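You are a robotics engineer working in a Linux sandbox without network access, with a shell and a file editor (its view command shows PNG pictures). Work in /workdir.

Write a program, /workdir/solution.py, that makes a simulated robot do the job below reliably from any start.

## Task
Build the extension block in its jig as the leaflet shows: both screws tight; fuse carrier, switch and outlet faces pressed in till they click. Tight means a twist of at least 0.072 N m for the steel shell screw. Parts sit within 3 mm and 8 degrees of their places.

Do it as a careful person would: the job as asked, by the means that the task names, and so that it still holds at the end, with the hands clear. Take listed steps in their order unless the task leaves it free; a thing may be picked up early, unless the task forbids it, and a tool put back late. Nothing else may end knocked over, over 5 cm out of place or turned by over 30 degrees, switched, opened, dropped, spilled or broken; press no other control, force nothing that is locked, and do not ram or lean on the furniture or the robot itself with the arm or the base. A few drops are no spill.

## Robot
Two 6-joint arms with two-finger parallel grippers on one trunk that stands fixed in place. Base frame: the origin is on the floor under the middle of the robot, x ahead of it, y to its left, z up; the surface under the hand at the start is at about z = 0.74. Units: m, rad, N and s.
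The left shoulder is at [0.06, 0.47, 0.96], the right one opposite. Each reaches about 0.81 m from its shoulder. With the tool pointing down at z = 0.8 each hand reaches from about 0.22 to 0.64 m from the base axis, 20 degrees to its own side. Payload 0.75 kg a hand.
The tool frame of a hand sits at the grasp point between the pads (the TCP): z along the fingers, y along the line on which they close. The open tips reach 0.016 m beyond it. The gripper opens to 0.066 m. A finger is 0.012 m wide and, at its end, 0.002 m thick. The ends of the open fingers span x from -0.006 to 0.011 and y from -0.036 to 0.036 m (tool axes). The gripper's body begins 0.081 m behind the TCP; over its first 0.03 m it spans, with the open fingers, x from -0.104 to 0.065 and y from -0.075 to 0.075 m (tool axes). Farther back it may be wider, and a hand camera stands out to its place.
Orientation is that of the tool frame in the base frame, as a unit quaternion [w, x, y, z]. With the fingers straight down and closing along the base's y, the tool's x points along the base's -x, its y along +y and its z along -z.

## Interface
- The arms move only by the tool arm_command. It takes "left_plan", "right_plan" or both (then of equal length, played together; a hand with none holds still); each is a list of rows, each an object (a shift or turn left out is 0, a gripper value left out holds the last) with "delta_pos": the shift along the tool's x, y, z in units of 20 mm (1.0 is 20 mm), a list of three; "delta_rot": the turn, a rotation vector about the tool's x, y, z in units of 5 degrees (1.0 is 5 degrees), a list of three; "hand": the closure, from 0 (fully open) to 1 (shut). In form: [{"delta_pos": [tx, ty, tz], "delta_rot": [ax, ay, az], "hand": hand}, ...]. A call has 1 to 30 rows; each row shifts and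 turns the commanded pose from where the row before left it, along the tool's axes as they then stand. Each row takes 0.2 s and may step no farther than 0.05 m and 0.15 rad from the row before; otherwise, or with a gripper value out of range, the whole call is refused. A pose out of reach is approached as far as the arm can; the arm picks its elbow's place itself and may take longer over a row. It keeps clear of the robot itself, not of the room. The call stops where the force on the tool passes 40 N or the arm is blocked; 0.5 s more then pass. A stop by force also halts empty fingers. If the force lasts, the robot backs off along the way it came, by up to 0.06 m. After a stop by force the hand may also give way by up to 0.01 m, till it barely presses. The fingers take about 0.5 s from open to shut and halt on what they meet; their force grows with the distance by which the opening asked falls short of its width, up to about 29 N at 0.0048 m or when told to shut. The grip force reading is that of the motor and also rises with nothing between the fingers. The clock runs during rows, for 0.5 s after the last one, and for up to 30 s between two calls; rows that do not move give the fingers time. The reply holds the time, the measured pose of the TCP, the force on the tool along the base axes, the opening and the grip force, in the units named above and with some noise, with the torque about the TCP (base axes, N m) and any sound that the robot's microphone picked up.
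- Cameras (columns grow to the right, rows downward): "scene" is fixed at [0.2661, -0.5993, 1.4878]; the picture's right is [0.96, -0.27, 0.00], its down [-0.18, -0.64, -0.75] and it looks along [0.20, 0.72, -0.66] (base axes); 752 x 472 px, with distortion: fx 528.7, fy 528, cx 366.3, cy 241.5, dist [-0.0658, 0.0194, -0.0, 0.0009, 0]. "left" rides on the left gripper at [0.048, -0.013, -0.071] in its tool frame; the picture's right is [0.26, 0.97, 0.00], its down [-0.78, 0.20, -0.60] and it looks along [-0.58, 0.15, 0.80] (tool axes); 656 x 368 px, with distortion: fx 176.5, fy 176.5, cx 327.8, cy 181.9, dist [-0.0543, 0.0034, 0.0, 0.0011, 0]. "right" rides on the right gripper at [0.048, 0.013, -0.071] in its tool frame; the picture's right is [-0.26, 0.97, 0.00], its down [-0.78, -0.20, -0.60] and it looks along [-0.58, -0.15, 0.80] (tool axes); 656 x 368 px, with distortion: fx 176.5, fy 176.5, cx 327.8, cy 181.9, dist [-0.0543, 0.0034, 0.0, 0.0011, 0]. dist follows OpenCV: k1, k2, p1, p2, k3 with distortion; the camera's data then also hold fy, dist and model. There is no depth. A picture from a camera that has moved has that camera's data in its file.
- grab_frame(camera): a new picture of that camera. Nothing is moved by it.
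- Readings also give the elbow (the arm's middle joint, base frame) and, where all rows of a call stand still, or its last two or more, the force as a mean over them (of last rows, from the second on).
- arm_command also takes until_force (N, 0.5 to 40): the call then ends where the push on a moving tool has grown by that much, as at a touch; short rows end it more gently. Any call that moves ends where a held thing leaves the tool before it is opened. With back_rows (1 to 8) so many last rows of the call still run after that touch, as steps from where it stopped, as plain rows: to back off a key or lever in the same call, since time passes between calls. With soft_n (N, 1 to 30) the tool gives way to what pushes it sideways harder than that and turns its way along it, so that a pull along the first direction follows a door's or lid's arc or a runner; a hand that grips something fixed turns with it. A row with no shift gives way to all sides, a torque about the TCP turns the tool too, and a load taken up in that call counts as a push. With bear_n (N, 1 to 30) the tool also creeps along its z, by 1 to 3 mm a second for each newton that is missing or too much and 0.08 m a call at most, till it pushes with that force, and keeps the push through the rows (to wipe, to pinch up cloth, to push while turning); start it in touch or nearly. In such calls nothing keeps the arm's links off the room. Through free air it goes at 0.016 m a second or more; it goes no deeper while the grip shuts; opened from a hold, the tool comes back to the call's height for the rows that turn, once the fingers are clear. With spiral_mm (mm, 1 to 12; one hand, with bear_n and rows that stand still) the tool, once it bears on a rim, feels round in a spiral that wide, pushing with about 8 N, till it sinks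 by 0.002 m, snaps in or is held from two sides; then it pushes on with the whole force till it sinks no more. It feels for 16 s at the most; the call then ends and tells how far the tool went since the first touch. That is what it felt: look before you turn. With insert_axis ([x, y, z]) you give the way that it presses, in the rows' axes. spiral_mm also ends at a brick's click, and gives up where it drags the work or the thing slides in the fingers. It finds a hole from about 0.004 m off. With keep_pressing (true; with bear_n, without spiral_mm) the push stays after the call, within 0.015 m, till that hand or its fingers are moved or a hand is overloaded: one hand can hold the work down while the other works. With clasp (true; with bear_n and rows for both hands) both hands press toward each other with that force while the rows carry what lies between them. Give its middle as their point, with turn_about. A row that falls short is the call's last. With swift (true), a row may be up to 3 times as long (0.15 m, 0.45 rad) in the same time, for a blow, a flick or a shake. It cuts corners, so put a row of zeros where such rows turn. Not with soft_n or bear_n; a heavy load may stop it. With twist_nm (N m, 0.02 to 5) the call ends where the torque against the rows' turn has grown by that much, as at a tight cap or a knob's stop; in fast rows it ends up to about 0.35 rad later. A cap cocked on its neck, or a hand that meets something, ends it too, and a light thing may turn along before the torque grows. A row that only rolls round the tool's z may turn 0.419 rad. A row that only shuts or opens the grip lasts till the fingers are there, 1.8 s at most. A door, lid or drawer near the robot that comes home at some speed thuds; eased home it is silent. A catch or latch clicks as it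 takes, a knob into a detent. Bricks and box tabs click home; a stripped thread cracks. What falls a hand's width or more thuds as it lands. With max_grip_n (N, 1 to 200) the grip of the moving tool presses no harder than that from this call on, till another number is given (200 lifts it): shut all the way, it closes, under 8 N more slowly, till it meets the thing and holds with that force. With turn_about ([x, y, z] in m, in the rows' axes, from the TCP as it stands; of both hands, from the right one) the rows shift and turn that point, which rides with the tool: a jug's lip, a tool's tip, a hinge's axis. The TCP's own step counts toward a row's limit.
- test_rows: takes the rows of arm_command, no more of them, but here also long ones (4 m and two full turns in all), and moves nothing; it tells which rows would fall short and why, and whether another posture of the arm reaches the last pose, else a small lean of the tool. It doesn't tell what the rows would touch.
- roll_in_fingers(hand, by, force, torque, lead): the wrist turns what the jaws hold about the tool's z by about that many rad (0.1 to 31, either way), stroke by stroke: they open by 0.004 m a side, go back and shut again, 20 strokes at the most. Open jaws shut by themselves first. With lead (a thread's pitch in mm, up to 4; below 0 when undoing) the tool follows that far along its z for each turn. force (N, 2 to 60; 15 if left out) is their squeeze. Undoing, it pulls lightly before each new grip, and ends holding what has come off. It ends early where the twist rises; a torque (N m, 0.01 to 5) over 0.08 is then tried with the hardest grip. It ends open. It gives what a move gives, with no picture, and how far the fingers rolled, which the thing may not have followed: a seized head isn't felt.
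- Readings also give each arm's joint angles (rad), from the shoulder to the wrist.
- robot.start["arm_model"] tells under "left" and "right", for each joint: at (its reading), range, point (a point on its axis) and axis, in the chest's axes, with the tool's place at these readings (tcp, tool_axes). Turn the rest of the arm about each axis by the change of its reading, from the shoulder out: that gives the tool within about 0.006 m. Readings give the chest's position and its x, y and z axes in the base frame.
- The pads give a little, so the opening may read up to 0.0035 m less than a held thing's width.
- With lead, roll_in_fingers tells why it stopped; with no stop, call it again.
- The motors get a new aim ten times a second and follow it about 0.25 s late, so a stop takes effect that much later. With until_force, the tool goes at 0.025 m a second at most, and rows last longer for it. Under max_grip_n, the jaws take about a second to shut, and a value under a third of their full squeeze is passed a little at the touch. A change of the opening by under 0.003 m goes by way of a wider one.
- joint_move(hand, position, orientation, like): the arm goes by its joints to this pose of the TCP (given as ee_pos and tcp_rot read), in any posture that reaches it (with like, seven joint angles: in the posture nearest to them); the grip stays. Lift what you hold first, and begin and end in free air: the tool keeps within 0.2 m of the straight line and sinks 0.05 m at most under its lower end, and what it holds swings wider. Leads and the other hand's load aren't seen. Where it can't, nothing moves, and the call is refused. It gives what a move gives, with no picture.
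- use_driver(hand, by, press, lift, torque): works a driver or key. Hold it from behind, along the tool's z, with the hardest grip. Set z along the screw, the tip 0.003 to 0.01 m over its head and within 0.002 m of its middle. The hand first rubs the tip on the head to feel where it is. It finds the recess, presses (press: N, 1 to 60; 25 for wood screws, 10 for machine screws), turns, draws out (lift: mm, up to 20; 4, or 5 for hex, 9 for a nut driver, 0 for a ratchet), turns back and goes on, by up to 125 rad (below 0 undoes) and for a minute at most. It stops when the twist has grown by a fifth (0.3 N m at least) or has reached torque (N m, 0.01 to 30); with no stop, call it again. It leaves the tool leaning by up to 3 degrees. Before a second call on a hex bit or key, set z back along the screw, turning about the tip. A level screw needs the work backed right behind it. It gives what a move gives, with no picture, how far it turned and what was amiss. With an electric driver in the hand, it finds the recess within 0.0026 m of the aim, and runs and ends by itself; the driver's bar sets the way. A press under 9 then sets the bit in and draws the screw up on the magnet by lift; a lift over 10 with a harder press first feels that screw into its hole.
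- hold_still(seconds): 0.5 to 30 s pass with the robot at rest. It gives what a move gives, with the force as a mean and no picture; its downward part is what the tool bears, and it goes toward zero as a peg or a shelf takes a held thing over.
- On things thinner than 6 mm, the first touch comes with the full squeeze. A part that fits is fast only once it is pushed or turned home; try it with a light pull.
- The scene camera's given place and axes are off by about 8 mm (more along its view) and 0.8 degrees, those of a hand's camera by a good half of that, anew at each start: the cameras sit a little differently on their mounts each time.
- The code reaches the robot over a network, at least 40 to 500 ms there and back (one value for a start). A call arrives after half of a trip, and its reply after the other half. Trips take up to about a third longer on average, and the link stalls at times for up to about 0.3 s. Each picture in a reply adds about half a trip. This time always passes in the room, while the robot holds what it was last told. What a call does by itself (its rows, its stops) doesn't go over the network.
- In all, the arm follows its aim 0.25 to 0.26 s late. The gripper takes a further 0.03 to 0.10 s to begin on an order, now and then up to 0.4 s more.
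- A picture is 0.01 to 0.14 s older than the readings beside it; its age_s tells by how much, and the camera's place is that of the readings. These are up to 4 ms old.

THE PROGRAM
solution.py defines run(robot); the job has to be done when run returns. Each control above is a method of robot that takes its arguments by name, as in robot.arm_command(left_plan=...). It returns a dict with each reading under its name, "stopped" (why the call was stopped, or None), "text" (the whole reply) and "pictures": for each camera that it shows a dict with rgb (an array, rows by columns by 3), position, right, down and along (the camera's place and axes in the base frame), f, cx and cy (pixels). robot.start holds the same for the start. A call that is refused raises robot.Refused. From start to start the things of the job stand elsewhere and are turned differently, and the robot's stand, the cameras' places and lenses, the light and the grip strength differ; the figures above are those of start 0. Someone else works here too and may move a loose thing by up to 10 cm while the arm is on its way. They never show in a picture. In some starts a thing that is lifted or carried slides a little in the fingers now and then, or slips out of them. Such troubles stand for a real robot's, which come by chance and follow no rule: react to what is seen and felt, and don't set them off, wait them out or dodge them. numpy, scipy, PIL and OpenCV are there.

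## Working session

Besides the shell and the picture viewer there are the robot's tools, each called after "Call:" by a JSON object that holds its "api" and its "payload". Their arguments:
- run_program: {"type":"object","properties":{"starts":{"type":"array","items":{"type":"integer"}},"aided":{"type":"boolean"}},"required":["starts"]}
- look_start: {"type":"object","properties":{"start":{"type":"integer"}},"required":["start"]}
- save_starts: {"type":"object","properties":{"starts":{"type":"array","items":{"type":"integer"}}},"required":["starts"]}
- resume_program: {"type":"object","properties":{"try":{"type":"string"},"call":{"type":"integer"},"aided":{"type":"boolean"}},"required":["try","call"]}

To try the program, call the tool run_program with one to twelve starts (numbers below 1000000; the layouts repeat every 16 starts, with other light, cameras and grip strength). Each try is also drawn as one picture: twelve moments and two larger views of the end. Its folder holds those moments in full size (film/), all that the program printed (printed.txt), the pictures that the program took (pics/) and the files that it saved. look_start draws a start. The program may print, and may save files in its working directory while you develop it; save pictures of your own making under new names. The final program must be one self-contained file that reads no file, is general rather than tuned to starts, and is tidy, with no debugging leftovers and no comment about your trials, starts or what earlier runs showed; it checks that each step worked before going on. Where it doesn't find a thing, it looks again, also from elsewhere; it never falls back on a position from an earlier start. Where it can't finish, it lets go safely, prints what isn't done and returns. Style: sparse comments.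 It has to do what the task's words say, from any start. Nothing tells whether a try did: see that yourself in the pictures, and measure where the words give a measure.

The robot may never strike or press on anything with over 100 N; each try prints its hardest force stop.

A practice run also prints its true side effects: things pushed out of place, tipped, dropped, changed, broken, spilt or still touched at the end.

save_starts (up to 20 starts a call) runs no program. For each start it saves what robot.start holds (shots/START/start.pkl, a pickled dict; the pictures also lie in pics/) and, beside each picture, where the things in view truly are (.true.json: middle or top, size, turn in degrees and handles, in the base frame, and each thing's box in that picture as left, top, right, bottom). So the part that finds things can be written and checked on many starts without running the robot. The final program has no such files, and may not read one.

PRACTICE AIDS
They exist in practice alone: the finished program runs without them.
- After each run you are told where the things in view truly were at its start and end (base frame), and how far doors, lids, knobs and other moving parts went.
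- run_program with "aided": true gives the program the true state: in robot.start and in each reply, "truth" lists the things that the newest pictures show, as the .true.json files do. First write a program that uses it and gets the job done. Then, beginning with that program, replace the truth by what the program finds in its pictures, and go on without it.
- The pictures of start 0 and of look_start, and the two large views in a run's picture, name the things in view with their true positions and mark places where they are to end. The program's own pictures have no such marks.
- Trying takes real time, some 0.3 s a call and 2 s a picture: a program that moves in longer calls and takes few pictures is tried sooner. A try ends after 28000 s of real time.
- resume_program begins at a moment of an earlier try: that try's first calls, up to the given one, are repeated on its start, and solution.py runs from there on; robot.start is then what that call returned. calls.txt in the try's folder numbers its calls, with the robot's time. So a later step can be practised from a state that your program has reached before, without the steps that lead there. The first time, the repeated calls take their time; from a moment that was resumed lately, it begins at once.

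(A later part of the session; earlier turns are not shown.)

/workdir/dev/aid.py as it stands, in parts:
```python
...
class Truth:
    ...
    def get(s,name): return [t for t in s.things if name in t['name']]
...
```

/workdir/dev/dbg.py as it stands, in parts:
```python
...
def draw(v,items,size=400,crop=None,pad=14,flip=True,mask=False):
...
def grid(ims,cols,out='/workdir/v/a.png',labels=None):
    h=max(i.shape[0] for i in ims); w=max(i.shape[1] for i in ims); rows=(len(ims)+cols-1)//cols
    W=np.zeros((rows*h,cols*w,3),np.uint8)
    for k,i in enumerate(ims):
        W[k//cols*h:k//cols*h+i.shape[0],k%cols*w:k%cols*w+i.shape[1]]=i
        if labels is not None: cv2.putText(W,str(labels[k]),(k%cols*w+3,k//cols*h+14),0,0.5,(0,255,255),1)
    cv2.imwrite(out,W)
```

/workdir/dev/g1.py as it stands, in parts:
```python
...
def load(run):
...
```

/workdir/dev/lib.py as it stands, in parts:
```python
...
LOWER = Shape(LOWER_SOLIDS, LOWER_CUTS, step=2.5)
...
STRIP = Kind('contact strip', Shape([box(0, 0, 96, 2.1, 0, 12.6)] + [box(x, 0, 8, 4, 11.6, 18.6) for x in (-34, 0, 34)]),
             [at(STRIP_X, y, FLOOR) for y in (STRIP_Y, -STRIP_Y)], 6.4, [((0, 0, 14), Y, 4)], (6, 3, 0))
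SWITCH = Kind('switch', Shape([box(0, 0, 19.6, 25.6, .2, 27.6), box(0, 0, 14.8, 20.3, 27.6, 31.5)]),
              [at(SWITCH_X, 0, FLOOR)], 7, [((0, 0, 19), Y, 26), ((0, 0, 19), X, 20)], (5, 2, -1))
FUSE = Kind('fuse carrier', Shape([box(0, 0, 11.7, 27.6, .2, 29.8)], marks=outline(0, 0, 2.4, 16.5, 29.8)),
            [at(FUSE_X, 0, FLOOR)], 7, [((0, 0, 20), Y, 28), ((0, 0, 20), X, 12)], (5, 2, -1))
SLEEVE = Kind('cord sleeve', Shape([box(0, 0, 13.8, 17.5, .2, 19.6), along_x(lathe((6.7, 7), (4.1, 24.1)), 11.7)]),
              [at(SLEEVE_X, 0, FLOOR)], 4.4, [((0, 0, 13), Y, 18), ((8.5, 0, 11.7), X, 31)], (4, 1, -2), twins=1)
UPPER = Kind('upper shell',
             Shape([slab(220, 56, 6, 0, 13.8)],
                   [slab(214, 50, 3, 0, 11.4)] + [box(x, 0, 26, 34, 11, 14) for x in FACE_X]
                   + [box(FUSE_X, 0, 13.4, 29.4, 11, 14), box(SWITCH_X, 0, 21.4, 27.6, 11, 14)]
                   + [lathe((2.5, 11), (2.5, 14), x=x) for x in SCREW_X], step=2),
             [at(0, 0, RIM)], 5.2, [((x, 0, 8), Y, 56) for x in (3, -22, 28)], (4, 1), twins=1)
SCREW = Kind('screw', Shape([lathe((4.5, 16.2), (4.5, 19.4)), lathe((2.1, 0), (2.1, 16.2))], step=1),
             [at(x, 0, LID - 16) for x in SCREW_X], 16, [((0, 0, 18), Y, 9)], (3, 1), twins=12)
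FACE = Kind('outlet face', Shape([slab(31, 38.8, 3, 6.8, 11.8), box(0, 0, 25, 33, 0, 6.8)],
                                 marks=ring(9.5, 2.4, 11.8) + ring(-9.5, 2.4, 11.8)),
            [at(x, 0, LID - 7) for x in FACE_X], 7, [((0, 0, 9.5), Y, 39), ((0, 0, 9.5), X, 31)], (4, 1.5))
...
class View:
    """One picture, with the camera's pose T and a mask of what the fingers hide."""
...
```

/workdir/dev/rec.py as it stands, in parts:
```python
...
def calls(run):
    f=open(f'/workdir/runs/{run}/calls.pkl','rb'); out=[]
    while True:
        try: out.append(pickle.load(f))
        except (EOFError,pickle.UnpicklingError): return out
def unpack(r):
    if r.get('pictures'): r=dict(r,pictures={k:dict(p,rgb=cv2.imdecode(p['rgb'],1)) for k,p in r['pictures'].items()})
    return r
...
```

Call:
{"api": "run_program", "payload": {"starts": [2,4,5,14], "aided": true}}

```text
start 2: the program ran to its end; ended at 927 s after 498 calls; force stops 0; side effects: block sleeve is still touched; picture: runs/010_start2/film.png
truly, at the start (base frame, m): grey cord sleeve middle [0.332, -0.036, 0.75], turned -26.0 degrees; upper block shell middle [0.444, -0.049, 0.759], turned -88.0 degrees; brass contact strip middle [0.59, 0.25, 0.761], turned -90.0 degrees; brass contact strip middle [0.55, 0.25, 0.761], turned -90.0 degrees; blue fuse carrier middle [0.557, -0.104, 0.767], turned -70.0 degrees; black mains switch middle [0.615, 0.111, 0.768], turned 96.0 degrees; steel shell screw middle [0.377, 0.135, 0.75], turned -58.0 degrees; pink outlet face middle [0.309, 0.019, 0.746], turned -100.0 degrees; pink outlet face middle [0.622, 0.041, 0.758], turned 154.0 degrees; pink outlet face middle [0.457, 0.156, 0.758], turned -87.0 degrees; cross screwdriver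 middle [0.444, -0.192, 0.858], turned 92.0 degrees; extension block work board middle [0.505, 0.045, 0.775], turned -90.0 degrees; panda eye middle [0.478, 0.405, 0.761], turned -90.0 degrees; lower block shell middle [0.55, 0.045, 0.765], turned -90.0 degrees; cross screwdriver middle [0.574, -0.289, 0.858], turned 92.0 degrees; white socket module middle [0.45, -0.32, 0.765], turned -90.0 degrees
truly, at the end (base frame, m): grey cord sleeve middle [0.464, -0.084, 0.771], turned -89.0 degrees; upper block shell middle [0.364, -0.074, 0.759], turned -86.0 degrees; brass contact strip middle [0.47, 0.058, 0.764], turned -89.0 degrees; brass contact strip middle [0.452, 0.056, 0.768], turned -89.0 degrees; blue fuse carrier middle [0.462, -0.008, 0.773], turned 90.0 degrees; black mains switch middle [0.462, -0.036, 0.774], turned 90.0 degrees; steel shell screw middle [0.373, 0.059, 0.762], turned -100.0 degrees; steel shell screw middle [0.279, 0.062, 0.743], turned 54.0 degrees; pink outlet face middle [0.337, 0.182, 0.758], turned -90.0 degrees; pink outlet face middle [0.371, 0.132, 0.758], turned -87.0 degrees; lower block shell middle [0.461, 0.02, 0.765], turned -89.0 degrees; extension block work board middle [0.416, 0.02, 0.775], turned -90.0 degrees; cross screwdriver middle [0.355, -0.217, 0.858], turned 44.0 degrees; extension block leaflet middle [0.796, 0.088, 0.873], turned -90.0 degrees; panda eye middle [0.478, 0.405, 0.761], turned -90.0 degrees; night light work board middle [0.5, 0.595, 0.759], turned -90.0 degrees

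start 4: the program ran to its end; ended at 1856 s after 772 calls; force stops 0; side effects: block lower on the floor; block strip on the floor; block strip on the floor; block fuse on the floor; block switch on the floor; block sleeve on the floor; picture: runs/010_start4/film.png
truly, at the start (base frame, m): grey cord sleeve middle [0.383, -0.122, 0.762], turned 133.0 degrees; upper block shell middle [0.443, -0.005, 0.759], turned -90.0 degrees; brass contact strip middle [0.59, 0.2, 0.761], turned -90.0 degrees; brass contact strip middle [0.55, 0.2, 0.761], turned -90.0 degrees; blue fuse carrier middle [0.58, -0.289, 0.755], turned 131.0 degrees; black mains switch middle [0.619, -0.136, 0.768], turned 172.0 degrees; steel shell screw middle [0.396, -0.037, 0.762], turned 75.0 degrees; pink outlet face middle [0.683, 0.25, 0.746], turned -178.0 degrees; pink outlet face middle [0.361, 0.087, 0.746], turned -1.0 degrees; pink outlet face middle [0.393, 0.156, 0.758], turned -135.0 degrees; cross screwdriver middle [0.444, -0.242, 0.858], turned 92.0 degrees; extension block work board middle [0.505, -0.005, 0.775], turned -90.0 degrees; panda eye middle [0.478, 0.355, 0.761], turned -90.0 degrees; lower block shell middle [0.55, -0.005, 0.765], turned -90.0 degrees; cross screwdriver middle [0.574, -0.339, 0.858], turned 92.0 degrees; white socket module middle [0.45, -0.37, 0.765], turned -90.0 degrees
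truly, at the end (base frame, m): upper block shell middle [0.539, 0.137, 0.761], turned -92.0 degrees; steel shell screw middle [0.278, 0.009, 0.743], turned 43.0 degrees; steel shell screw middle [0.423, 0.037, 0.755], turned -16.0 degrees; pink outlet face middle [0.683, 0.25, 0.746], turned -178.0 degrees; pink outlet face middle [0.462, 0.1, 0.758], turned -90.0 degrees; pink outlet face middle [0.464, 0.065, 0.758], turned -90.0 degrees; extension block work board middle [0.426, 0.02, 0.775], turned -90.0 degrees; panda eye middle [0.478, 0.355, 0.761], turned -90.0 degrees; extension block leaflet middle [0.761, -0.031, 0.873], turned -87.0 degrees; cross screwdriver middle [0.363, -0.217, 0.858], turned 43.0 degrees; pink panda nose middle [0.478, 0.41, 0.761], turned -90.0 degrees; white panda face middle [0.555, 0.4, 0.76], turned -90.0 degrees; grey dimmer module middle [0.45, -0.48, 0.77], turned -90.0 degrees; black panda ear middle [0.424, 0.435, 0.763], turned -90.0 degrees; cream switch module middle [0.45, -0.425, 0.768], turned -90.0 degrees; white socket module middle [0.45, -0.37, 0.765], turned -90.0 degrees

start 5: the program ran to its end; ended at 1745 s after 787 calls; force stops 0; side effects: block upper is still touched; block face is still touched; picture: runs/010_start5/film.png
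truly, at the start (base frame, m): grey cord sleeve middle [0.614, 0.148, 0.762], turned 158.0 degrees; upper block shell middle [0.443, 0.045, 0.759], turned -90.0 degrees; brass contact strip middle [0.59, 0.25, 0.761], turned -90.0 degrees; brass contact strip middle [0.55, 0.25, 0.761], turned -90.0 degrees; blue fuse carrier middle [0.401, -0.114, 0.767], turned -169.0 degrees; black mains switch middle [0.603, -0.144, 0.768], turned -77.0 degrees; steel shell screw middle [0.339, 0.043, 0.75], turned -117.0 degrees; steel shell screw middle [0.372, 0.061, 0.75], turned -41.0 degrees; pink outlet face middle [0.716, 0.313, 0.746], turned -137.0 degrees; pink outlet face middle [0.35, -0.077, 0.746], turned -90.0 degrees; pink outlet face middle [0.323, 0.158, 0.746], turned 145.0 degrees; cross screwdriver middle [0.444, -0.192, 0.858], turned 92.0 degrees; extension block work board middle [0.505, 0.045, 0.775], turned -90.0 degrees; panda eye middle [0.478, 0.405, 0.761], turned -90.0 degrees; lower block shell middle [0.55, 0.045, 0.765], turned -90.0 degrees; black panda ear middle [0.424, 0.485, 0.763], turned -90.0 degrees
truly, at the end (base frame, m): grey cord sleeve middle [0.335, 0.245, 0.762], turned -2.0 degrees; upper block shell middle [0.467, 0.026, 0.775], turned -90.0 degrees; brass contact strip middle [0.476, 0.06, 0.764], turned -90.0 degrees; brass contact strip middle [0.459, 0.058, 0.768], turned -89.0 degrees; blue fuse carrier middle [0.467, -0.004, 0.772], turned -90.0 degrees; black mains switch middle [0.467, -0.032, 0.773], turned 90.0 degrees; steel shell screw middle [0.352, 0.17, 0.755], turned 58.0 degrees; steel shell screw middle [0.36, 0.037, 0.755], turned 152.0 degrees; pink outlet face middle [0.716, 0.313, 0.746], turned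 -137.0 degrees; pink outlet face middle [0.467, 0.097, 0.783], turned -90.0 degrees; pink outlet face middle [0.468, 0.056, 0.791], turned -94.0 degrees; lower block shell middle [0.467, 0.023, 0.765], turned -90.0 degrees; extension block work board middle [0.422, 0.022, 0.775], turned -90.0 degrees; extension block leaflet middle [0.75, -0.076, 0.873], turned -91.0 degrees; cross screwdriver middle [0.359, -0.214, 0.858], turned 50.0 degrees; panda eye middle [0.478, 0.405, 0.761], turned -90.0 degrees

start 14: the program ran to its end; ended at 1031 s after 502 calls; force stops 0; side effects: block sleeve is still touched; picture: runs/010_start14/film.png
truly, at the start (base frame, m): grey cord sleeve middle [0.34, -0.108, 0.75], turned -97.0 degrees; upper block shell middle [0.443, 0.045, 0.759], turned -90.0 degrees; brass contact strip middle [0.59, 0.25, 0.761], turned -90.0 degrees; brass contact strip middle [0.55, 0.25, 0.761], turned -90.0 degrees; blue fuse carrier middle [0.42, -0.107, 0.767], turned -49.0 degrees; black mains switch middle [0.349, -0.051, 0.756], turned 60.0 degrees; steel shell screw middle [0.496, -0.01, 0.762], turned 12.0 degrees; steel shell screw middle [0.523, -0.197, 0.762], turned -38.0 degrees; pink outlet face middle [0.454, 0.198, 0.758], turned 102.0 degrees; pink outlet face middle [0.621, 0.061, 0.758], turned 55.0 degrees; pink outlet face middle [0.334, 0.027, 0.746], turned 96.0 degrees; cross screwdriver middle [0.444, -0.192, 0.858], turned 92.0 degrees; extension block work board middle [0.505, 0.045, 0.775], turned -90.0 degrees; lower block shell middle [0.55, 0.045, 0.765], turned -90.0 degrees; cross screwdriver middle [0.574, -0.289, 0.858], turned 92.0 degrees; white socket module middle [0.45,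 -0.32, 0.765], turned -90.0 degrees
truly, at the end (base frame, m): grey cord sleeve middle [0.467, -0.083, 0.773], turned -89.0 degrees; upper block shell middle [0.366, 0.025, 0.759], turned -90.0 degrees; brass contact strip middle [0.472, 0.056, 0.762], turned -90.0 degrees; brass contact strip middle [0.461, 0.063, 0.764], turned -90.0 degrees; blue fuse carrier middle [0.467, -0.01, 0.772], turned 90.0 degrees; black mains switch middle [0.467, -0.032, 0.771], turned -90.0 degrees; steel shell screw middle [0.412, -0.031, 0.762], turned 12.0 degrees; steel shell screw middle [0.441, -0.218, 0.762], turned -38.0 degrees; pink outlet face middle [0.377, 0.178, 0.758], turned 101.0 degrees; pink outlet face middle [0.539, 0.04, 0.758], turned 55.0 degrees; pink outlet face middle [0.322, 0.325, 0.746], turned -91.0 degrees; lower block shell middle [0.466, 0.024, 0.765], turned -90.0 degrees; extension block work board middle [0.421, 0.024, 0.775], turned -90.0 degrees; cross screwdriver middle [0.359, -0.213, 0.858], turned 45.0 degrees; cross screwdriver middle [0.574, -0.289, 0.858], turned 92.0 degrees; extension block leaflet middle [0.781, 0.01, 0.873], turned -93.0 degrees
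```

```bash
cd /workdir/runs; grep -h TRIAL 010_*/log.txt | awk '{k=$5; n=($5=="switch"||$5=="screw")?6:7; s=$n; r=($0~/ OK /); t[k" "s]++; o[k" "s]+=r} END{for(x in t) print x,o[x]"/"t[x]}' | sort; sed -n '12,135p' 010_start5/log.txt | sed 's/  */ /g' | cut -c1-215 | grep -v ' held \| slide '
```

```text
contact corner 8/17
contact peck 14/16
contact scrub 15/16
contact spiral 7/8
cord corner 0/14
cord peck 2/12
cord scrub 3/14
cord spiral 2/4
fuse corner 4/4
fuse peck 8/8
fuse scrub 3/4
outlet corner 1/4
outlet peck 2/6
outlet scrub 0/3
screw corner 0/2
screw peck 3/5
screw scrub 1/2
switch corner 5/5
switch peck 7/8
switch scrub 3/4
upper corner 0/2
upper peck 2/4
upper scrub 0/2
[38 116s c30] refit screw 0.47 [ 0.1 0.8 0. 0.6 -0.2 -2.7]
[38 116s c30] pick screw left cost 0.28 tilt 0.04 q [-0.99 0.774 1.372 0.001 0.997 -2.092]
[41 121s c30] at [ 0.3 -0.3 -0.1 -1.5 1.7 4.1]
[42 124s c30] width 8.0 [ 0.7 -0.7 -0.1 -1.5 1.7 4.1]
[48 135s c30] set down screw [-140. -110. 0.] [ 0.2 0.8 -1. -2.5 -0.3 -0. ]
[52 150s c36] refit screw 0.56 [ 0.5 0.1 -0.1 1.6 -0.9 3.3]
[52 150s c36] pick screw left cost 0.29 tilt 0.11 q [-0.922 0.804 1.311 0.002 1.027 -0.215]
[55 155s c36] at [ 1.5 -0.2 0. 1.5 -5.1 -2. ]
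[56 157s c36] width 7.8 [ 1.5 -0.7 0.1 0.4 -2.4 -2.6]
[62 168s c36] set down screw [-140. -70. 0.] [-0.1 1.3 -0.4 -0.4 -1.9 2.7]
[66 183s c42] refit outlet face 0.76 [-0.5 0.5 0.3 -1.7 -0.2 7.7]
[66 183s c42] pick outlet face left cost 1.1 tilt 22.51 q [-1.216 1.124 0.762 0.406 1.149 1.765]
[69 188s c42] at [ 0.8 1.2 -1. 3.6 2.1 2. ]
[70 190s c42] width 29.8 [-0.1 1.5 -1.6 6.7 3.9 6.8]
[76 203s c43] set down outlet face [-180. -110. 0.] [-0.2 -0.2 0.2 -6.1 -4.1 -1.5]
[81 221s c48] refit outlet face 0.6 [ 0.6 0. -0.3 -0.6 -0.4 -3. ]
[81 221s c48] pick outlet face left cost 0.69 tilt 0.04 q [-0.873 0.552 1.864 -0. 0.725 -0.263]
[84 226s c48] at [ 1.3 0.4 0.5 -1. -4.8 6.4]
[85 228s c48] width 37.5 [ 0.6 0. 0. -0.4 -3. 8.3]
[91 241s c48] set down outlet face [-220. -70. 0.] [ 1.2 -0.5 0.9 -2.7 -3.4 -1.4]
[100 261s c50] handle left 0.16 [-248.4 0. 17. ] 14.8 [ 0.2 -1. -0.1 -2.9 -0.3 -5. ]
[105 276s c51] handle right 0.39 [188.993 -33. 17.636] 27.9 [ 0.4 -1.5 -0.9 -4. -0.1 -6.5]
[140 347s c52] jig 0.52 [ 0.1 -0. 0. 3.4 2.8 1.8]
[140 347s c52] board [{'name': 'extension block work board', 'centre': [0.421, 0.023, 0.775], 'size': [0.536, 0.25, 0.07], 'yaw': -90.0, 'tilt': 0, 'foot_top_z': [0.74, 0.81]}] [{'name': 'lower block shell', 'centre
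[140 347s c53] plan contact strip 0.36
[144 361s c53] refit contact strip 0.57 [ 0. -0.1 -0.1 -2.6 5.4 3.9]
[144 361s c54] pick contact strip left cost 0.36 tilt 0.34 q [-0.489 0.749 1.392 -0.006 1.004 -2.067]
[147 366s c54] at [ 2.5 -0.8 0.9 -5.9 -9. 2.8]
[148 368s c54] width 2.7 [ 0.6 -1.4 0.5 -1.4 0.8 -2.7]
[153 377s c54] hover shell 0.56 233 [ 0.4 0.5 0.3 -1.5 0.4 -3.7] part in seat [ 1.7 2. 9.6 12.8 -21.1 1. ]
[153 377s c54] q [-0.78 1.022 0.787 0.015 1.329 -2.357] tilt 0.87
[156 382s c54] TRIAL contact strip peck [0. 0.] OK pre [-0.5 1.7 8.9 1.8 1.8 0.7] end [ 1.6 0.9 2.7 1.5 -6.8 -1.3] 5s
[157 382s c54] in shell 0.55 224 [ 0.7 -0.3 0.1 -1.4 -1.5 -4. ] part in seat [ -0.7 1.2 2.5 7. 86.1 -18. ]
[157 382s c54] true [-36. 11. 19.] yaw 0 tilt 0 z [0.762, 0.781]
[164 395s c54] corner [ 2. -1. -0.8] [ 1.1 -0.5 -2.4] [-3.5 -1.9 -5.3]
[164 395s c54] TRIAL contact strip corner [0. 0.9] OK pre [-1.2 -0. 0.4 -4.6 1. -0.2] end [ 3.2 -1.6 -1.3 -0.1 -5.6 -4.7] 10s
[171 407s c55] corner [-0.9 0.5 -4.6] [-3.2 -2.4 -5. ] [-3.4 -3.1 -4.5]
[171 407s c55] TRIAL contact strip corner [-0.7 0.9] OK pre [-0.8 0.7 -0.1 2.4 2.5 1.9] end [ 2.7 -1.4 -1.3 -1.6 -7. -7.6] 10s
[173 409s c55] again shell 0.54 288 [ 0.6 0.5 0.4 -0.1 2.4 -4.2] part in seat [ 4.9 1.2 16. 7. -23.4 -4.4]
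[176 414s c55] scrub [-0.1, -0.2, 3.4]
[177 416s c55] TRIAL contact strip scrub [-0.4 -0.2] OK pre [-1.5 -0.4 5.3 -3.7 4.5 3.2] end [-0.5 -1.7 0.2 -3.8 -1.3 1.3] 6s
[181 421s c55] scrub [0.9, -1.1, 3.4]
[182 423s c55] TRIAL contact strip scrub [ 0.7 -0.2] OK pre [ 0. 0. 5.8 2.2 1.6 -0.8] end [ 1.8 -1.2 2.5 -2.3 -5.6 -2.6] 5s
[186 446s c55] TRIAL contact strip spiral [ 0.1 -0.9] OK pre [-0.3 0.1 10.4 -3.6 -1.1 -3.6] end [ 2.1 2.7 -7.1 21. -21.8 -0.5] 21s
[195 456s c55] again shell 0.46 242 [-0.7 0.9 0.2 -0.4 0.4 1.7] part in seat [-13.9 -4.7 18.6 -44.9 29.5 2. ]
[198 463s c55] TRIAL contact strip peck [0. 0.] OK pre [ 0.6 0.3 8. 1.7 -2.7 1.3] end [-0.5 -1.9 -0.5 -4.1 -2.7 0.5] 7s
[199 463s c55] in shell 0.52 228 [-0.9 0.1 0.3 -1.6 -1.4 -1.8] part in seat [ -1.1 -1.1 -1.2 -10.3 -0.9 4.9]
[199 463s c55] true [-38. 10. 16.] yaw 0 tilt 1 z [0.757, 0.778]
[201 466s c55] press 3 [-1.1 -1.9 -3.3 -1.1 -0.8 -1.5] [13.7, -12.6, -1.5]
[202 467s c55] press 6 [-1.2 -1.9 -3.4 1.9 1.9 -2.8] [4.8, -4.8, -0.4]
[206 472s c56] done contact strip true [-39. 9. 12.] yaw 0 tilt 7 z [0.755, 0.774]
[206 472s c56] plan contact strip 0.36
[208 476s c56] refit contact strip 0.61 [ 0. 0.6 -0.1 0.9 16. 2.1]
[208 476s c56] pick contact strip left cost 0.36 tilt 0.92 q [-0.527 0.658 1.571 -0.009 0.926 -2.101]
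[211 480s c56] at [-0.1 0.6 -1.1 4.1 -0.6 -0.4]
[212 482s c56] width 2.8 [ 0. 0.3 -1.2 5.5 0.9 -8.8]
[217 491s c57] hover shell 0.51 179 [-0.9 0.7 -0.2 -0.7 -0.7 -2.3] part in seat [ 2. -2.8 5.1 -10.4 -77.5 4.7]
[217 491s c57] q [-0.805 0.954 0.953 0.005 1.246 -2.374] tilt 0.67
[220 495s c57] TRIAL contact strip peck [0. 0.] OK pre [ 0.3 -1.8 4.4 -2.9 5.2 -1.9] end [-1.8 -1.2 -1.9 -2.8 7.9 0.5] 5s
[221 495s c57] in shell 0.49 173 [-0.4 1. 0. -0.9 -1. -4.5] part in seat [ -2.8 -0. 0.8 15.7 102.2 -19.5]
[221 495s c57] true [-39. -10. 12.] yaw 0 tilt 1 z [0.755, 0.774]
[228 508s c57] corner [ 1.1 -0.3 -0.5] [-1.1 -0.7 -1.7] [-1.2 -0.2 -1.3]
[228 508s c57] TRIAL contact strip corner [0.5 0.1] no pre [-1.2 0.8 -1. -0.7 0.7 1.4] end [ 3.6 1. 4.6 3.8 -11.4 -0.9] 10s
[235 519s c57] corner [ 0.4 -1.4 -0.7] [-1.4 -1.6 -1.2] [-1.5 -1.9 -1.6]
[235 519s c57] TRIAL contact strip corner [-0.3 0.6] no pre [-0.8 0.8 -0.3 0.6 -6.4 1.7] end [ 3.3 0.5 4.6 -3.3 -9.8 -6.4] 10s
[237 521s c57] again shell 0.53 214 [ 0.3 0. 0.2 -0.4 -0.7 -3. ] part in seat [ 3. -0.1 13.9 -7. -20.6 -3.1]
[240 526s c57] scrub [0.7, -0.5, 4.5]
[241 528s c57] TRIAL contact strip scrub [-0.4 -0.1] no pre [ 0. -0.2 8.2 2.1 2.6 -4.5] end [-0.2 -0.3 4. 0.6 -1.7 3.6] 7s
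[245 534s c57] scrub [2.6, -0.5, 4.3]
[246 535s c57] TRIAL contact strip scrub [-0.7 -0.2] OK pre [-1.8 -0.7 7.6 -0.8 2.6 0.9] end [ 3.1 -0.3 3.6 0.5 -4.5 -7.4] 6s
[250 557s c57] TRIAL contact strip spiral [-0.6 -0.5] no pre [ 0.7 -0.5 7.8 -3.6 -0.1 -1.7] end [ 1.6 -0.2 4.7 14.7 -32. -17.2] 21s
[256 563s c58] again shell 0.48 186 [-1. -0.1 0.8 -0.5 -2.4 -3. ] part in seat [ -2.7 -1.2 9.3 -2.4 -146.9 -30.8]
[259 570s c58] TRIAL contact strip peck [0. 0.] OK pre [-1.8 -1.7 7.7 -8.8 5.5 0.4] end [ 2.1 1. 3.7 2.5 -5.9 -0.5] 6s
[260 570s c58] in shell 0.49 176 [ 0.6 0.7 0.1 -1. -0.4 2. ] part in seat [ 1.8 -0.1 1.8 7.5 -12.4 -8.3]
[260 570s c58] true [-35. -9. 16.] yaw 1 tilt 4 z [0.755, 0.781]
[262 573s c58] press 3 [ 0.7 0. 1. 3.1 -3. -2.5] [-8.8, 9.4, 7.2]
[263 574s c58] press 6 [ 0.7 0.2 0.9 1.7 -1.5 -2.2] [-7.9, 9.1, 11.2]
[267 579s c58] done contact strip true [-35. -9. 16.] yaw 1 tilt 4 z [0.755, 0.781]
[267 579s c58] plan switch 0.1
[270 592s c59] refit switch 0.52 [ 3.8 3.1 -0.2 1.8 1.1 10. ]
[270 592s c59] pick switch right cost 0.1 tilt 7.38 q [ 0.643 0.982 0.923 -0.123 1.289 -1.133]
[273 597s c59] at [-1.3 -0.2 -2.6 2. 6.4 -2.5]
[274 599s c59] width 24.7 [-1.7 -0.8 -2.6 2.7 10.8 -2.9]
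[280 613s c60] hover shell 0.48 445 [ 0.8 -1.2 2.2 2.9 1.9 4.2] part in seat [ 2.8 3.3 13.8 10.5 -27. -3.6]
[280 613s c60] q [0.801 1. 0.825 0.083 1.23 2.329] tilt 6.72
[283 618s c60] TRIAL switch peck [0. 0.] OK pre [ 0.3 -0. 10.5 -0.1 -4.8 -0.8] end [ 1.6 -1.1 4.1 -2.9 -4.9 -0.7] 5s
[284 618s c60] in shell 0.48 415 [ 0.9 -0.4 2.2 3.5 3.3 2. ] part in seat [ 3. -0.9 4.9 -7.2 -70.4 6.2]
[284 618s c60] true [54. 1. 26.] yaw 180 tilt 2 z [0.761, 0.795]
[291 630s c60] corner [ 3.5 3.7 -1.6] [ 0.7 0.3 -3.8] [-0.8 0.5 -4.5]
[291 630s c60] TRIAL switch corner [ 0.5 -0.4] OK pre [-1.6 -1.2 -3.1 -6.9 2.4 1.6] end [ 1.2 0. -1.4 9.4 -5.7 -3.6] 10s
[295 637s c60] scrub [-1.1, -0.2, 4.2]
[296 638s c60] TRIAL switch scrub [-0. 1.] OK pre [ 1.2 -0.8 10.2 -2. -5.9 -1.1] end [-0.7 0.5 4.1 -2.1 2.5 0.7] 6s
[298 640s c60] again shell 0.49 401 [ 1. -0.6 2.3 3.6 2.2 -1.1] part in seat [-3.7 -1. 16.1 -8.4 75.2 3.4]
```

```bash
cd /workdir/dev; cat > show.py <<'E'
from dbg import *
from rec import *
NAMES={'grey cord sleeve':SLEEVE,'upper block shell':UPPER,'brass contact strip':STRIP,'blue fuse carrier':FUSE,'black mains switch':SWITCH,'steel shell screw':SCREW,'pink outlet face':FACE}
LOGS={}
def getview(run,call):
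    if run not in LOGS: LOGS[run]=calls(run)
    fs=sorted(glob.glob(f'/workdir/runs/{run}/dbg/{call:04d}_*.pkl')); d,items=pickle.load(open(fs[0],'rb'))
    for f in fs[1:]: items+=pickle.load(open(f,'rb'))[1]
    v=View.__new__(View); v.__dict__.update(d); r=unpack(LOGS[run][call][2]); v.rgb=r['pictures'][d['side']]['rgb']; v.mask=cv2.imdecode(d['mask'],0)>0; v.truth=r.get('truth'); v.tag=fs[0].split('_')[-1][:-4]
    return v,[(LOWER if n=='lower' else NAMES[n].shape,T) for n,T in items if n]
if __name__=='__main__':
    ims=[];lab=[]; plain='-p' in sys.argv; full='-f' in sys.argv; args=[a for a in sys.argv[1:] if a[0]!='-']
    for a in args:
        if '_' in a: run=a; continue
        v,items=getview(run,int(a)); ims.append(draw(v,[] if plain else items,size=740 if full else 490,crop=[0,0,656,368] if full else [230,20,430,230] if v.side=='left' else [226,20,426,230],flip=False)); lab.append(f'{a} {v.tag}')
    grid(ims,2 if full else 3,labels=lab)
E
python3 show.py 010_start5 153 157 199 206 260 267; sed -n '135,420p' ../runs/010_start5/log.txt | sed 's/  */ /g; s/pre \[[^]]*\]//' | cut -c1-330 | grep -v ' held \| slide \|corner \[\|scrub \[\[\|again\|refit\|\] at \|width\| q \|plan\|scrub \[-*[0-9.]*,' | grep -v 'TRIAL.*\(switch\|fuse\)' | head -120
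```

```text
[302 645s c61] in shell 0.46 434 [ 1.1 -0.5 2.3 1.3 3.5 1.6] part in seat [ -0. -0.3 3.6 -9.3 56.5 -10.9]
[302 645s c61] true [55. 0. 24.] yaw 180 tilt 2 z [0.759, 0.793]
[304 648s c61] press 3 [-0.2 -0.4 -0.1 3. -4.4 -4.6] [7.6, 7.9, -1.1]
[305 650s c61] >> arm_command heard: snap
[305 650s c61] press 6 [-1. -0. -1.2 2.7 -1.4 -0.3] [-0.4, -0.2, 0.8]
[306 651s c61] press 10 [-0.8 0.3 -1.3 1.3 -2.9 -0.3] [10.5, 10.0, 5.6]
[307 652s c61] press 15 [-0.8 0.3 -1.3 1.3 -2.9 -0.3] [3.0, 3.8, 9.5]
[308 653s c61] press 20 [-0.8 0.3 -1.4 1.4 -2.9 -0.2] [-0.8, -0.1, 15.6]
[309 654s c61] press 25 [-0.8 0.2 -1.5 1.3 -3. 1.2] [3.4, 4.2, 22.0]
[313 660s c61] done switch true [56. 0. 19.] yaw 180 tilt 0 z [0.755, 0.787]
[328 705s c62] hover shell 0.47 445 [-0.1 -0.9 2.1 0.8 4.3 1.6] part in seat [ 0.2 -1.3 8. -7. 19.5 -7.6]
[332 711s c63] in shell 0.48 425 [-0.2 -1.3 2.2 2. 3.8 1.7] part in seat [-3.6 0.2 2.1 -4.4 25.2 -0.3]
[332 711s c63] true [23. 0. 27.] yaw 0 tilt 1 z [0.764, 0.794]
[350 739s c63] in shell 0.45 425 [-0.1 -0.8 2.2 -0.7 4.3 0.5] part in seat [ 0.1 -1.2 0.8 -4. 1.4 -9.3]
[350 739s c63] true [24. 0. 28.] yaw 0 tilt 4 z [0.765, 0.796]
[352 742s c63] press 3 [-0. -2.1 0.8 -5.6 5.4 -1. ] [11.8, 11.4, -2.5]
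[353 743s c63] press 6 [ 2.5 -2.9 -0.5 -6.5 -4.5 1.9] [-6.3, -6.3, -0.7]
[354 744s c63] press 10 [ 2.2 -2.6 -2.1 -5.3 -2.9 0.6] [-1.5, -2.1, 4.0]
[355 746s c63] press 15 [ 1.9 -1.6 -2.9 -2.3 -3. 1.7] [5.6, 7.1, 9.1]
[356 747s c63] >> arm_command heard: snap
[356 747s c63] press 20 [ 2.7 -0.9 -8.6 0.3 -5.5 -0.9] [-1.1, -0.4, 9.5]
[357 748s c63] press 25 [ 2.6 -0.6 -8.9 0.3 -5.6 -0.9] [2.6, 3.0, 15.8]
[361 754s c63] done fuse carrier true [28. 0. 18.] yaw 0 tilt 0 z [0.755, 0.785]
[361 754s c66] rest 3.99
[375 788s c66] set down cord sleeve [-220. -138.6 -0.2] [ 0.1 0.4 -0.6 -0.7 -3.1 -0.1]
[389 824s c68] hover shell 0.54 140 [-0.8 -0.3 -0.1 1.4 0.8 -2.3] part in seat [-10.5 -13.9 20.5 -23.2 124.3 9.1]
[392 835s c68] TRIAL cord sleeve peck [0. 0.] no  end [ -2.4 -20.3 8.1 -29. 11.7 -1.5] 10s
[393 835s c68] rim shell 0.5 146 [-0.9 -0.2 0. 1.2 -0. -2.1] part in seat [ -4.4 -17.6 4.1 -33. 124.4 0.4]
[393 835s c68] true [-222. -132. 10.] yaw 88 tilt 0 z [0.752, 0.772]
[420 909s c69] TRIAL cord sleeve scrub [0.2 0.6] no  end [ 2.6 -18.2 9.2 -23.7 8. 0.6] 39s
[432 948s c69] TRIAL cord sleeve scrub [0.2 0.8] no  end [ 1.6 -18. 6.4 -25.1 9.2 -0. ] 37s
[436 968s c69] TRIAL cord sleeve spiral [-0.9 0.1] OK  end [ 0.5 -21.8 -26.6 -9.7 -9.7 8. ] 19s
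[447 986s c69] TRIAL cord sleeve peck [0. 0.] OK  end [-0.8 0.7 -0.6 -0.6 4.8 7.3] 8s
[448 986s c70] in shell 0.61 83 [-0.8 -0.4 -0. 0.6 0.1 -1.5] part in seat [ -8. 1.3 -2.4 0.3 105.9 4.3]
[448 986s c70] true [-222. -132. 10.] yaw 88 tilt 0 z [0.752, 0.772]
[450 989s c70] press 3 [-1.5 -0.1 -2.4 2.8 3.1 -0.2] [0.8, -3.1, 6.7]
[451 990s c70] press 6 [-1.7 -1.5 -3.3 6.1 6.3 -6.5] [-0.5, -0.8, 12.1]
[455 995s c70] done cord sleeve true [-222. -132. 10.] yaw 88 tilt 0 z [0.752, 0.772]
[466 1014s c72] hover shell 0.52 58 [ 2. 0. 0.1 -0.1 0.3 0.5] part in seat [-3.2 -3.6 6.4 -0.1 8.2 1.7]
[469 1020s c72] TRIAL upper shell peck [0. 0.] OK  end [-0.9 -1.7 -0.5 -5.6 5.7 -1.7] 5s
[470 1020s c72] in shell 0.0 10 [0. 0. 0. 0. 0. 0.] part in seat [-1.2 1.1 0. -7.5 -8.2 -2.4]
[470 1020s c72] true [ 0. 0. 23.] yaw 0 tilt 1 z [0.768, 0.783]
[472 1022s c72] press 3 [-0.4 -1.9 -0.8 -1. 3.7 -2.3] [-6.5, 5.2, 7.5]
[473 1024s c72] press 6 [-0.2 -1.7 -0.9 -1. 3.7 -2.2] [3.5, -3.1, 12.3]
[477 1029s c72] done upper shell true [ 1. 0. 23.] yaw 0 tilt 0 z [0.768, 0.782]
[477 1029s c94] rest 4.86
[490 1077s c95] set down screw [ 0. -110. 0.] [-1.6 0.5 -1.6 2.2 -0.5 -2.5]
[492 1081s c116] rest 4.86
[504 1119s c117] set down screw [ 0. -110. 0.] [ 1.3 -1.1 -0.5 -6.7 -7.2 0.2]
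[518 1149s c120] hover shell 0.78 109 [ 0.9 -0.5 -0.2 -3.8 -2.1 -5.1] part in seat [-11.3 -5.3 17.1 -18.2 124. -2.9]
[521 1155s c120] TRIAL screw peck [0. 0.] OK  end [ 1. 0.3 10.6 -0.6 -6.1 -0.8] 6s
[522 1155s c121] in shell 0.78 102 [ 1.2 -0.1 -0. -1.9 -3.5 -3.2] part in seat [ 0.6 0.4 13. -1.4 -7.7 -3.8]
[522 1155s c121] true [-144. -71. 10.] yaw 0 tilt 0 z [0.752, 0.772]
[523 1157s c121] press 3 [-1.5 -2.5 7.2 -7.6 1. -3.9] [-4.7, 4.4, 1.1]
[524 1158s c121] press 6 [ -2. -3.7 4.3 -11.9 2.5 -6.8] [-1.8, 1.0, 2.4]
[525 1160s c121] true [-144. -71. 10.] yaw 0 tilt 0 z [0.752, 0.772]
[528 1162s c121] released true [-144. -71. 10.] yaw 0 tilt 0 z [0.752, 0.772]
[534 1183s c121] >> arm_command heard: pop, pop
[535 1186s c121] >> roll_in_fingers the jaws are shut, and hold nothing fingers rolled: 0.0 strokes: 0 stopped: the jaws are shut, and hold nothing
[535 1186s c121] rolled 3 [-3.7 4.4 12.9 14.7 18.2 4.8] true [-142. -70. 10.] yaw 0 tilt 0 z [0.752, 0.772]
[536 1188s c121] >> roll_in_fingers the jaws are shut, and hold nothing fingers rolled: 0.0 strokes: 0 stopped: the jaws are shut, and hold nothing
[536 1188s c121] rolled 6 [-3.6 4.4 12.9 14.7 18.2 4.8] true [-142. -70. 10.] yaw 0 tilt 0 z [0.752, 0.772]
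[537 1191s c121] >> roll_in_fingers the jaws are shut, and hold nothing fingers rolled: 0.0 strokes: 0 stopped: the jaws are shut, and hold nothing
[537 1191s c121] rolled 12 [-3.6 4.4 12.9 16.2 19.6 4.9] true [-142. -70. 10.] yaw 0 tilt 0 z [0.752, 0.772]
[538 1193s c121] >> roll_in_fingers the jaws are shut, and hold nothing fingers rolled: 0.0 strokes: 0 stopped: the jaws are shut, and hold nothing
[538 1193s c121] rolled 25 [-3.5 4.4 12.9 16.2 19.6 4.9] true [-142. -70. 10.] yaw 0 tilt 0 z [0.752, 0.772]
[541 1196s c121] done screw true [-142. -70. 10.] yaw 0 tilt 0 z [0.752, 0.772]
[541 1196s c136] rest 4.86
[555 1246s c137] set down screw [ 0. -110. 0.] [ 0.7 0.1 0.1 0.5 -2.3 4.9]
[557 1250s c153] rest 4.86
[569 1283s c154] set down screw [ 0. -110. 0.] [-0.3 1.2 -2.4 2.2 0.4 -1.3]
[585 1327s c157] hover shell 0.59 274 [-0.2 -2.5 1.4 6.1 3.6 8.9] part in seat [ 2.8 1.8 21.2 -16. 29.8 -9.4]
[588 1333s c157] TRIAL screw peck [0. 0.] OK  end [ 0.1 0.3 9.3 5.7 3. -2.2] 6s
[589 1333s c158] in shell 0.6 266 [-0.2 -2.6 1.3 6.8 4.8 9.3] part in seat [ -1.3 0.2 11.8 53.3 -90. -4.5]
[589 1333s c158] true [ -13. -105. 3.] yaw 226 tilt 81 z [0.748, 0.762]
[590 1335s c158] press 3 [ -2.3 -1.8 5.6 42.4 -79.4 -2.7] [-10.1, -9.6, 1.0]
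[591 1336s c158] press 6 [ -2.4 -2.9 1.3 37. -78. -2.2] [-5.2, -4.9, 2.6]
[592 1337s c158] true [ -13. -105. 3.] yaw 226 tilt 81 z [0.748, 0.762]
[595 1340s c158] released true [ -15. -105. 3.] yaw 225 tilt 81 z [0.748, 0.762]
[601 1358s c158] >> roll_in_fingers the jaws are shut, and hold nothing fingers rolled: 0.0 strokes: 0 stopped: the jaws are shut, and hold nothing
[601 1358s c158] rolled 3 [-3.6 1.9 17.2 9.6 5.4 -1.2] true [ -15. -105. 3.] yaw 225 tilt 81 z [0.748, 0.762]
[602 1361s c158] >> roll_in_fingers the jaws are shut, and hold nothing fingers rolled: 0.0 strokes: 0 stopped: the jaws are shut, and hold nothing
[602 1361s c158] rolled 6 [-3.6 1.8 17.2 8.3 3.9 -1.2] true [ -15. -105. 3.] yaw 225 tilt 81 z [0.748, 0.762]
[603 1363s c158] >> roll_in_fingers the jaws are shut, and hold nothing fingers rolled: 0.0 strokes: 0 stopped: the jaws are shut, and hold nothing
[603 1363s c158] rolled 12 [-3.7 1.7 17.2 8.3 3.9 -1.1] true [ -15. -105. 3.] yaw 225 tilt 81 z [0.748, 0.762]
[604 1366s c158] >> roll_in_fingers the jaws are shut, and hold nothing fingers rolled: 0.0 strokes: 0 stopped: the jaws are shut, and hold nothing
[604 1366s c158] rolled 25 [-3.8 1.6 17.2 8.3 4. -1.1] true [ -15. -105. 3.] yaw 225 tilt 81 z [0.748, 0.762]
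[607 1369s c158] done screw true [ -14. -105. 3.] yaw 226 tilt 81 z [0.748, 0.762]
[607 1369s c163] rest 4.92
[621 1407s c164] set down outlet face [ 0. -110. 0.] [ 2.4 -3.4 4.8 -17.5 -8.4 1.5]
[623 1411s c169] rest 4.92
[635 1432s c169] set down outlet face [ 0. -110. 0.] [-0.2 0. -1.1 4.7 2.4 1.4]
[650 1464s c171] hover shell 0.66 110 [ 0. 1.7 -0.2 3.8 -3.9 3.3] part in seat [ -0.6 -1.5 5.7 -24.3 -17.2 -4.5]
[653 1469s c171] TRIAL outlet face peck [0. 0.] no  end [-0.7 0. 4.6 2. 5.6 -3.9] 5s
[654 1469s c171] rim shell 0.66 109 [ 0.5 1.4 -0.2 3.5 -3.8 4.3] part in seat [-1.2 0.6 3.9 -3.4 8. -5.2]
[654 1469s c171] true [-74. 0. 33.] yaw 2 tilt 7 z [0.776, 0.794]
[662 1482s c172] in shell 0.75 111 [ 0.5 1.5 -0. -10.9 -1. 11.4] part in seat [ 0.8 0.9 5.2 -1.9 10. -8.6]
[662 1482s c172] true [-73. 1. 33.] yaw 2 tilt 7 z [0.776, 0.793]
[664 1485s c172] press 3 [ 0.8 0.2 4.5 2.2 -2.1 -3.4] [2.7, -1.5, 2.6]
[665 1486s c172] press 6 [ 0.8 0.2 4.5 6.5 -3.7 -2.5] [8.0, -7.6, 6.4]
[666 1487s c172] press 10 [ 0.8 -0.1 4.5 6.5 -3.7 -2.5] [-3.5, 3.6, 8.4]
[667 1488s c172] press 15 [ 0.8 -0.4 4.2 4. -0.9 0.6] [0.2, -0.1, 15.4]
[668 1490s c172] press 20 [ 0.9 -0.3 4. 3.9 -3.7 0.5] [5.4, -3.1, 21.2]
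[669 1491s c172] press 25 [ 0.9 -0.4 3.7 2.6 -5.1 2. ] [-1.2, 3.3, 24.5]
[673 1496s c172] done outlet face true [-73. 1. 31.] yaw -1 tilt 0 z [0.777, 0.789]
[673 1496s c176] rest 4.92
[686 1529s c177] set down outlet face [ 0. -110. 0.] [ 2.8 -3. 5.7 -15.3 -14.4 -3.5]
[688 1533s c182] rest 4.92
[700 1554s c182] set down outlet face [ 0. -110. 0.] [ 0.8 0.8 -1.4 -2.5 -5.1 -1.3]
[714 1586s c184] hover shell 0.77 129 [-0.1 0.7 -0.3 -8.3 -0.3 11.6] part in seat [-1.5 0.1 7.8 -9.2 19.2 -5.7]
[717 1591s c184] TRIAL outlet face peck [0. 0.] no  end [ 2. 1.7 7.2 -0.1 -12.2 0.7] 5s
[718 1591s c184] rim shell 0.77 135 [ 0.9 0.2 -0.5 -10.3 0.8 2.7] part in seat [ 1.2 1.1 9.1 0.2 99.8 7.1]
[718 1591s c184] true [-33. 1. 38.] yaw 0 tilt 34 z [0.776, 0.803]
[737 1637s c184] TRIAL outlet face scrub [0. 0.] no  end [ 2.8 3.9 11.1 10.6 -12.6 6. ] 32s
[742 1645s c185] TRIAL outlet face peck [0. 0.] no  end [ 4.5 4.3 15.1 18.7 -23.4 1.1] 7s
[761 1690s c185] TRIAL outlet face scrub [0. 0.] no  end [ 7.8 1.1 11.1 11. -20. -2. ] 33s
[766 1698s c186] TRIAL outlet face peck [0. 0.] no  end [ 2.5 -0.6 11.5 4.2 -9. -7.4] 7s
[785 1743s c186] TRIAL outlet face scrub [0. 0.] no  end [ 2.6 1.2 11.5 6.5 -15. -5.8] 32s
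[787 1744s c186] Traceback (most recent call last):
 File "solution.py", line 1457, in run
```

View /workdir/v/a.png

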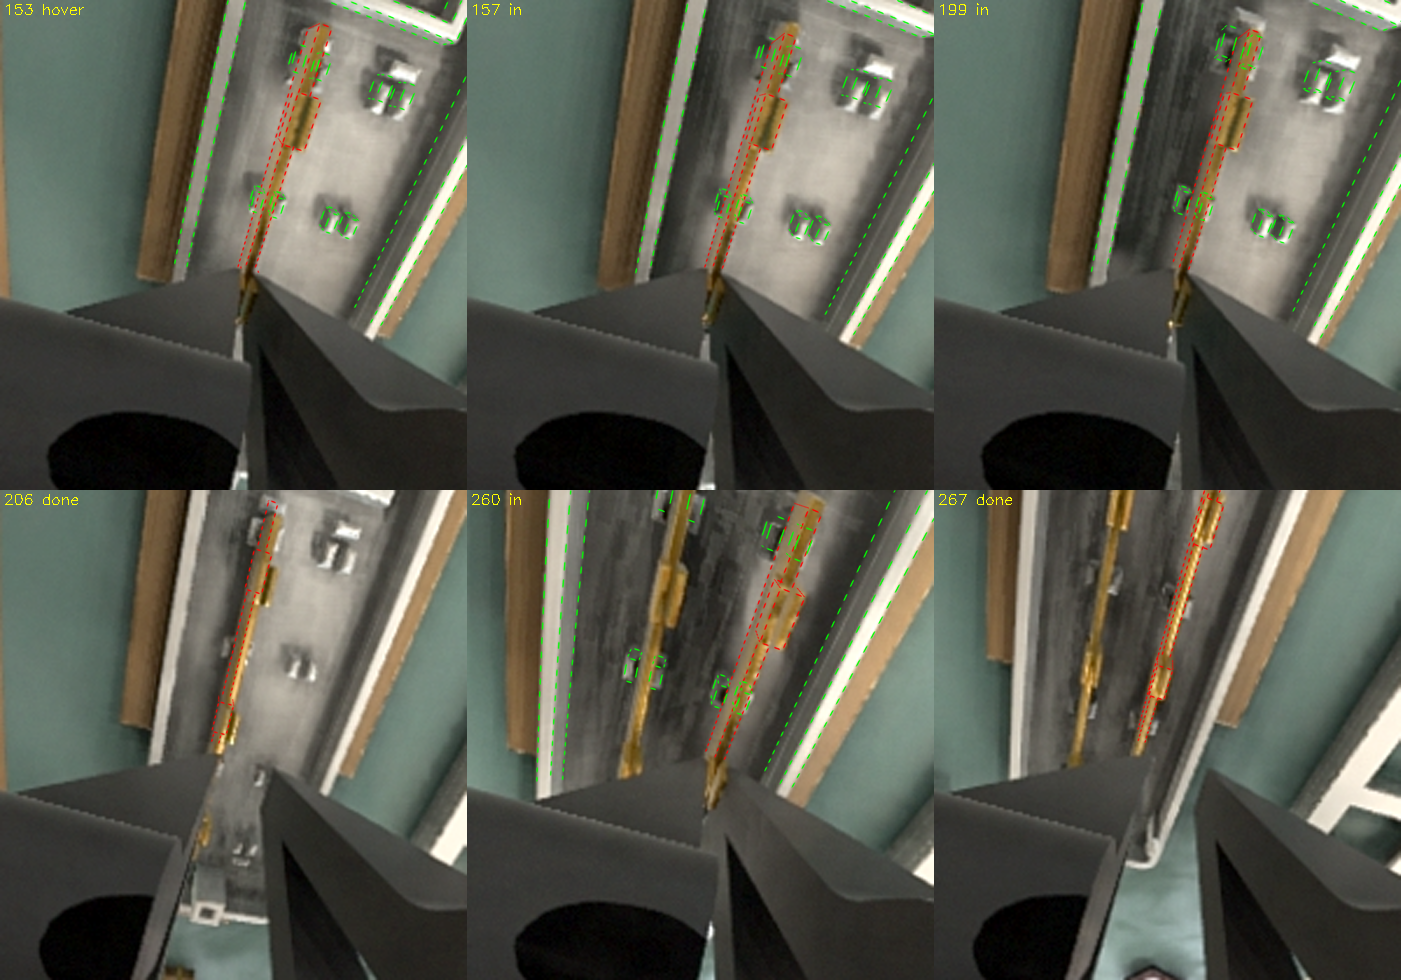

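```bash
cd /workdir/dev; ls ../runs/010_start5/dbg | tr '\n' ' ' | sed 's/.pkl//g' | cut -c300-1500; python3 show.py 010_start5 275 276 280 284 328 332 350 2>&1 | tail -1; grep -n 'held \(sw\|fuse\)' ../runs/010_start5/log.txt | sed 's/  */ /g' | cut -c1-100;  sed -n '/\[361 754s c66/,/\[389/p' ../runs/010_start5/log.txt | sed 's/  */ /g' | cut -c1-170
```

```text
_in 0313_done 0317_refit 0323_held 0328_hover 0332_in 0346_again 0350_in 0361_done 0364_refit 0370_held 0379_refit 0385_held 0389_hover 0393_rim 0409_again 0444_again 0448_in 0455_done 0457_refit 0463_held 0466_hover 0470_in 0477_done 0479_refit 0485_held 0494_refit 0500_held 0508_refit 0514_held 0518_hover 0522_in 0528_screw 0541_done 0544_refit 0550_held 0559_refit 0565_held 0574_refit 0580_held 0585_hover 0589_in 0595_screw 0607_done 0610_refit 0616_held 0625_refit 0631_held 0639_refit 0645_held 0650_hover 0654_rim 0662_in 0673_done 0676_refit 0682_held 0690_refit 0696_held 0704_refit 0710_held 0714_hover 0718_rim 0739_again 0763_again 0787_again 
IndexError: list index out of range
122:[276 601s c59] held switch 0.55 [ 0.2 0.4 1. -2.5 17.9 12.7]
123:[280 613s c60] held switch 0.55 [-0.2 -0.6 1. 11.8 20.7 1.1]
127:[284 618s c60] held switch 0.54 [ 2.3 0.2 -0.4 -2.9 65.9 -4.8]
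134:[298 640s c60] held switch 0.54 [ -2.8 -0.1 1. 1.1 -71.7 0.8]
137:[302 645s c60] held switch 0.52 [ 0.9 0.4 -2.1 -10.2 -54.4 3.4]
153:[323 686s c62] held fuse carrier 0.52 [-0.7 0.2 1.3 0.5 10.9 6.4]
154:[328 705s c62] held fuse carrier 0.56 [-1.4 -0.2 3. 0.9 16.3 6.2]
158:[332 711s c62] held fuse carrier 0.62 [ 0.3 -0.2 0.4 5. 15.8 -0.6]
165:[346 733s c63] held fuse carrier 0.56 [-2.5 -0.1 3.3 -0.1 34.8 11. ]
168:[350 739s c63] held fuse carrier 0.56 [ 0. -0.2 -0.3 2.7 -5.3 4.8]
[361 754s c66] rest 3.99
[364 766s c66] refit cord sleeve 0.44 [-0. -0.3 -0. -1.6 -2.6 2.2]
[364 766s c66] pick cord sleeve left cost 3.99 tilt 0.17 q [-0.627 1.037 0.829 0. 1.273 -1.823]
[367 770s c66] at [ 1.2 -1. -0.3 -2.1 -7.4 0.4]
[368 772s c66] width 29.8 [ 0.6 -2.1 -0.5 -5.3 -2.3 -3.9]
[370 775s c66] held cord sleeve 0.31 [ 1.2 1.1 0.9 6.3 63.2 -19.2]
[375 788s c66] set down cord sleeve [-220. -138.6 -0.2] [ 0.1 0.4 -0.6 -0.7 -3.1 -0.1]
[377 792s c67] plan cord sleeve 3.1
[379 798s c67] refit cord sleeve 0.49 [ -1.4 2.1 -0.1 0.1 -1.2 -18.5]
[379 798s c67] pick cord sleeve left cost 3.1 tilt 30.07 q [-0.978 0.316 2.426 1.393 0.432 0.869]
[382 806s c67] at [-19.1 -6.1 21.1 -9.7 27.8 4.4]
[383 808s c67] width 0.0 [-19. -6.2 20.7 -7.8 32.4 -1.3]
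[385 810s c67] held cord sleeve 0.31 [ -5.3 1.4 2. 3.4 -151. -1.8]
[389 824s c68] held cord sleeve 0.34 [ -5.8 -0.7 2.5 -2.6 -107.6 4.5]
```

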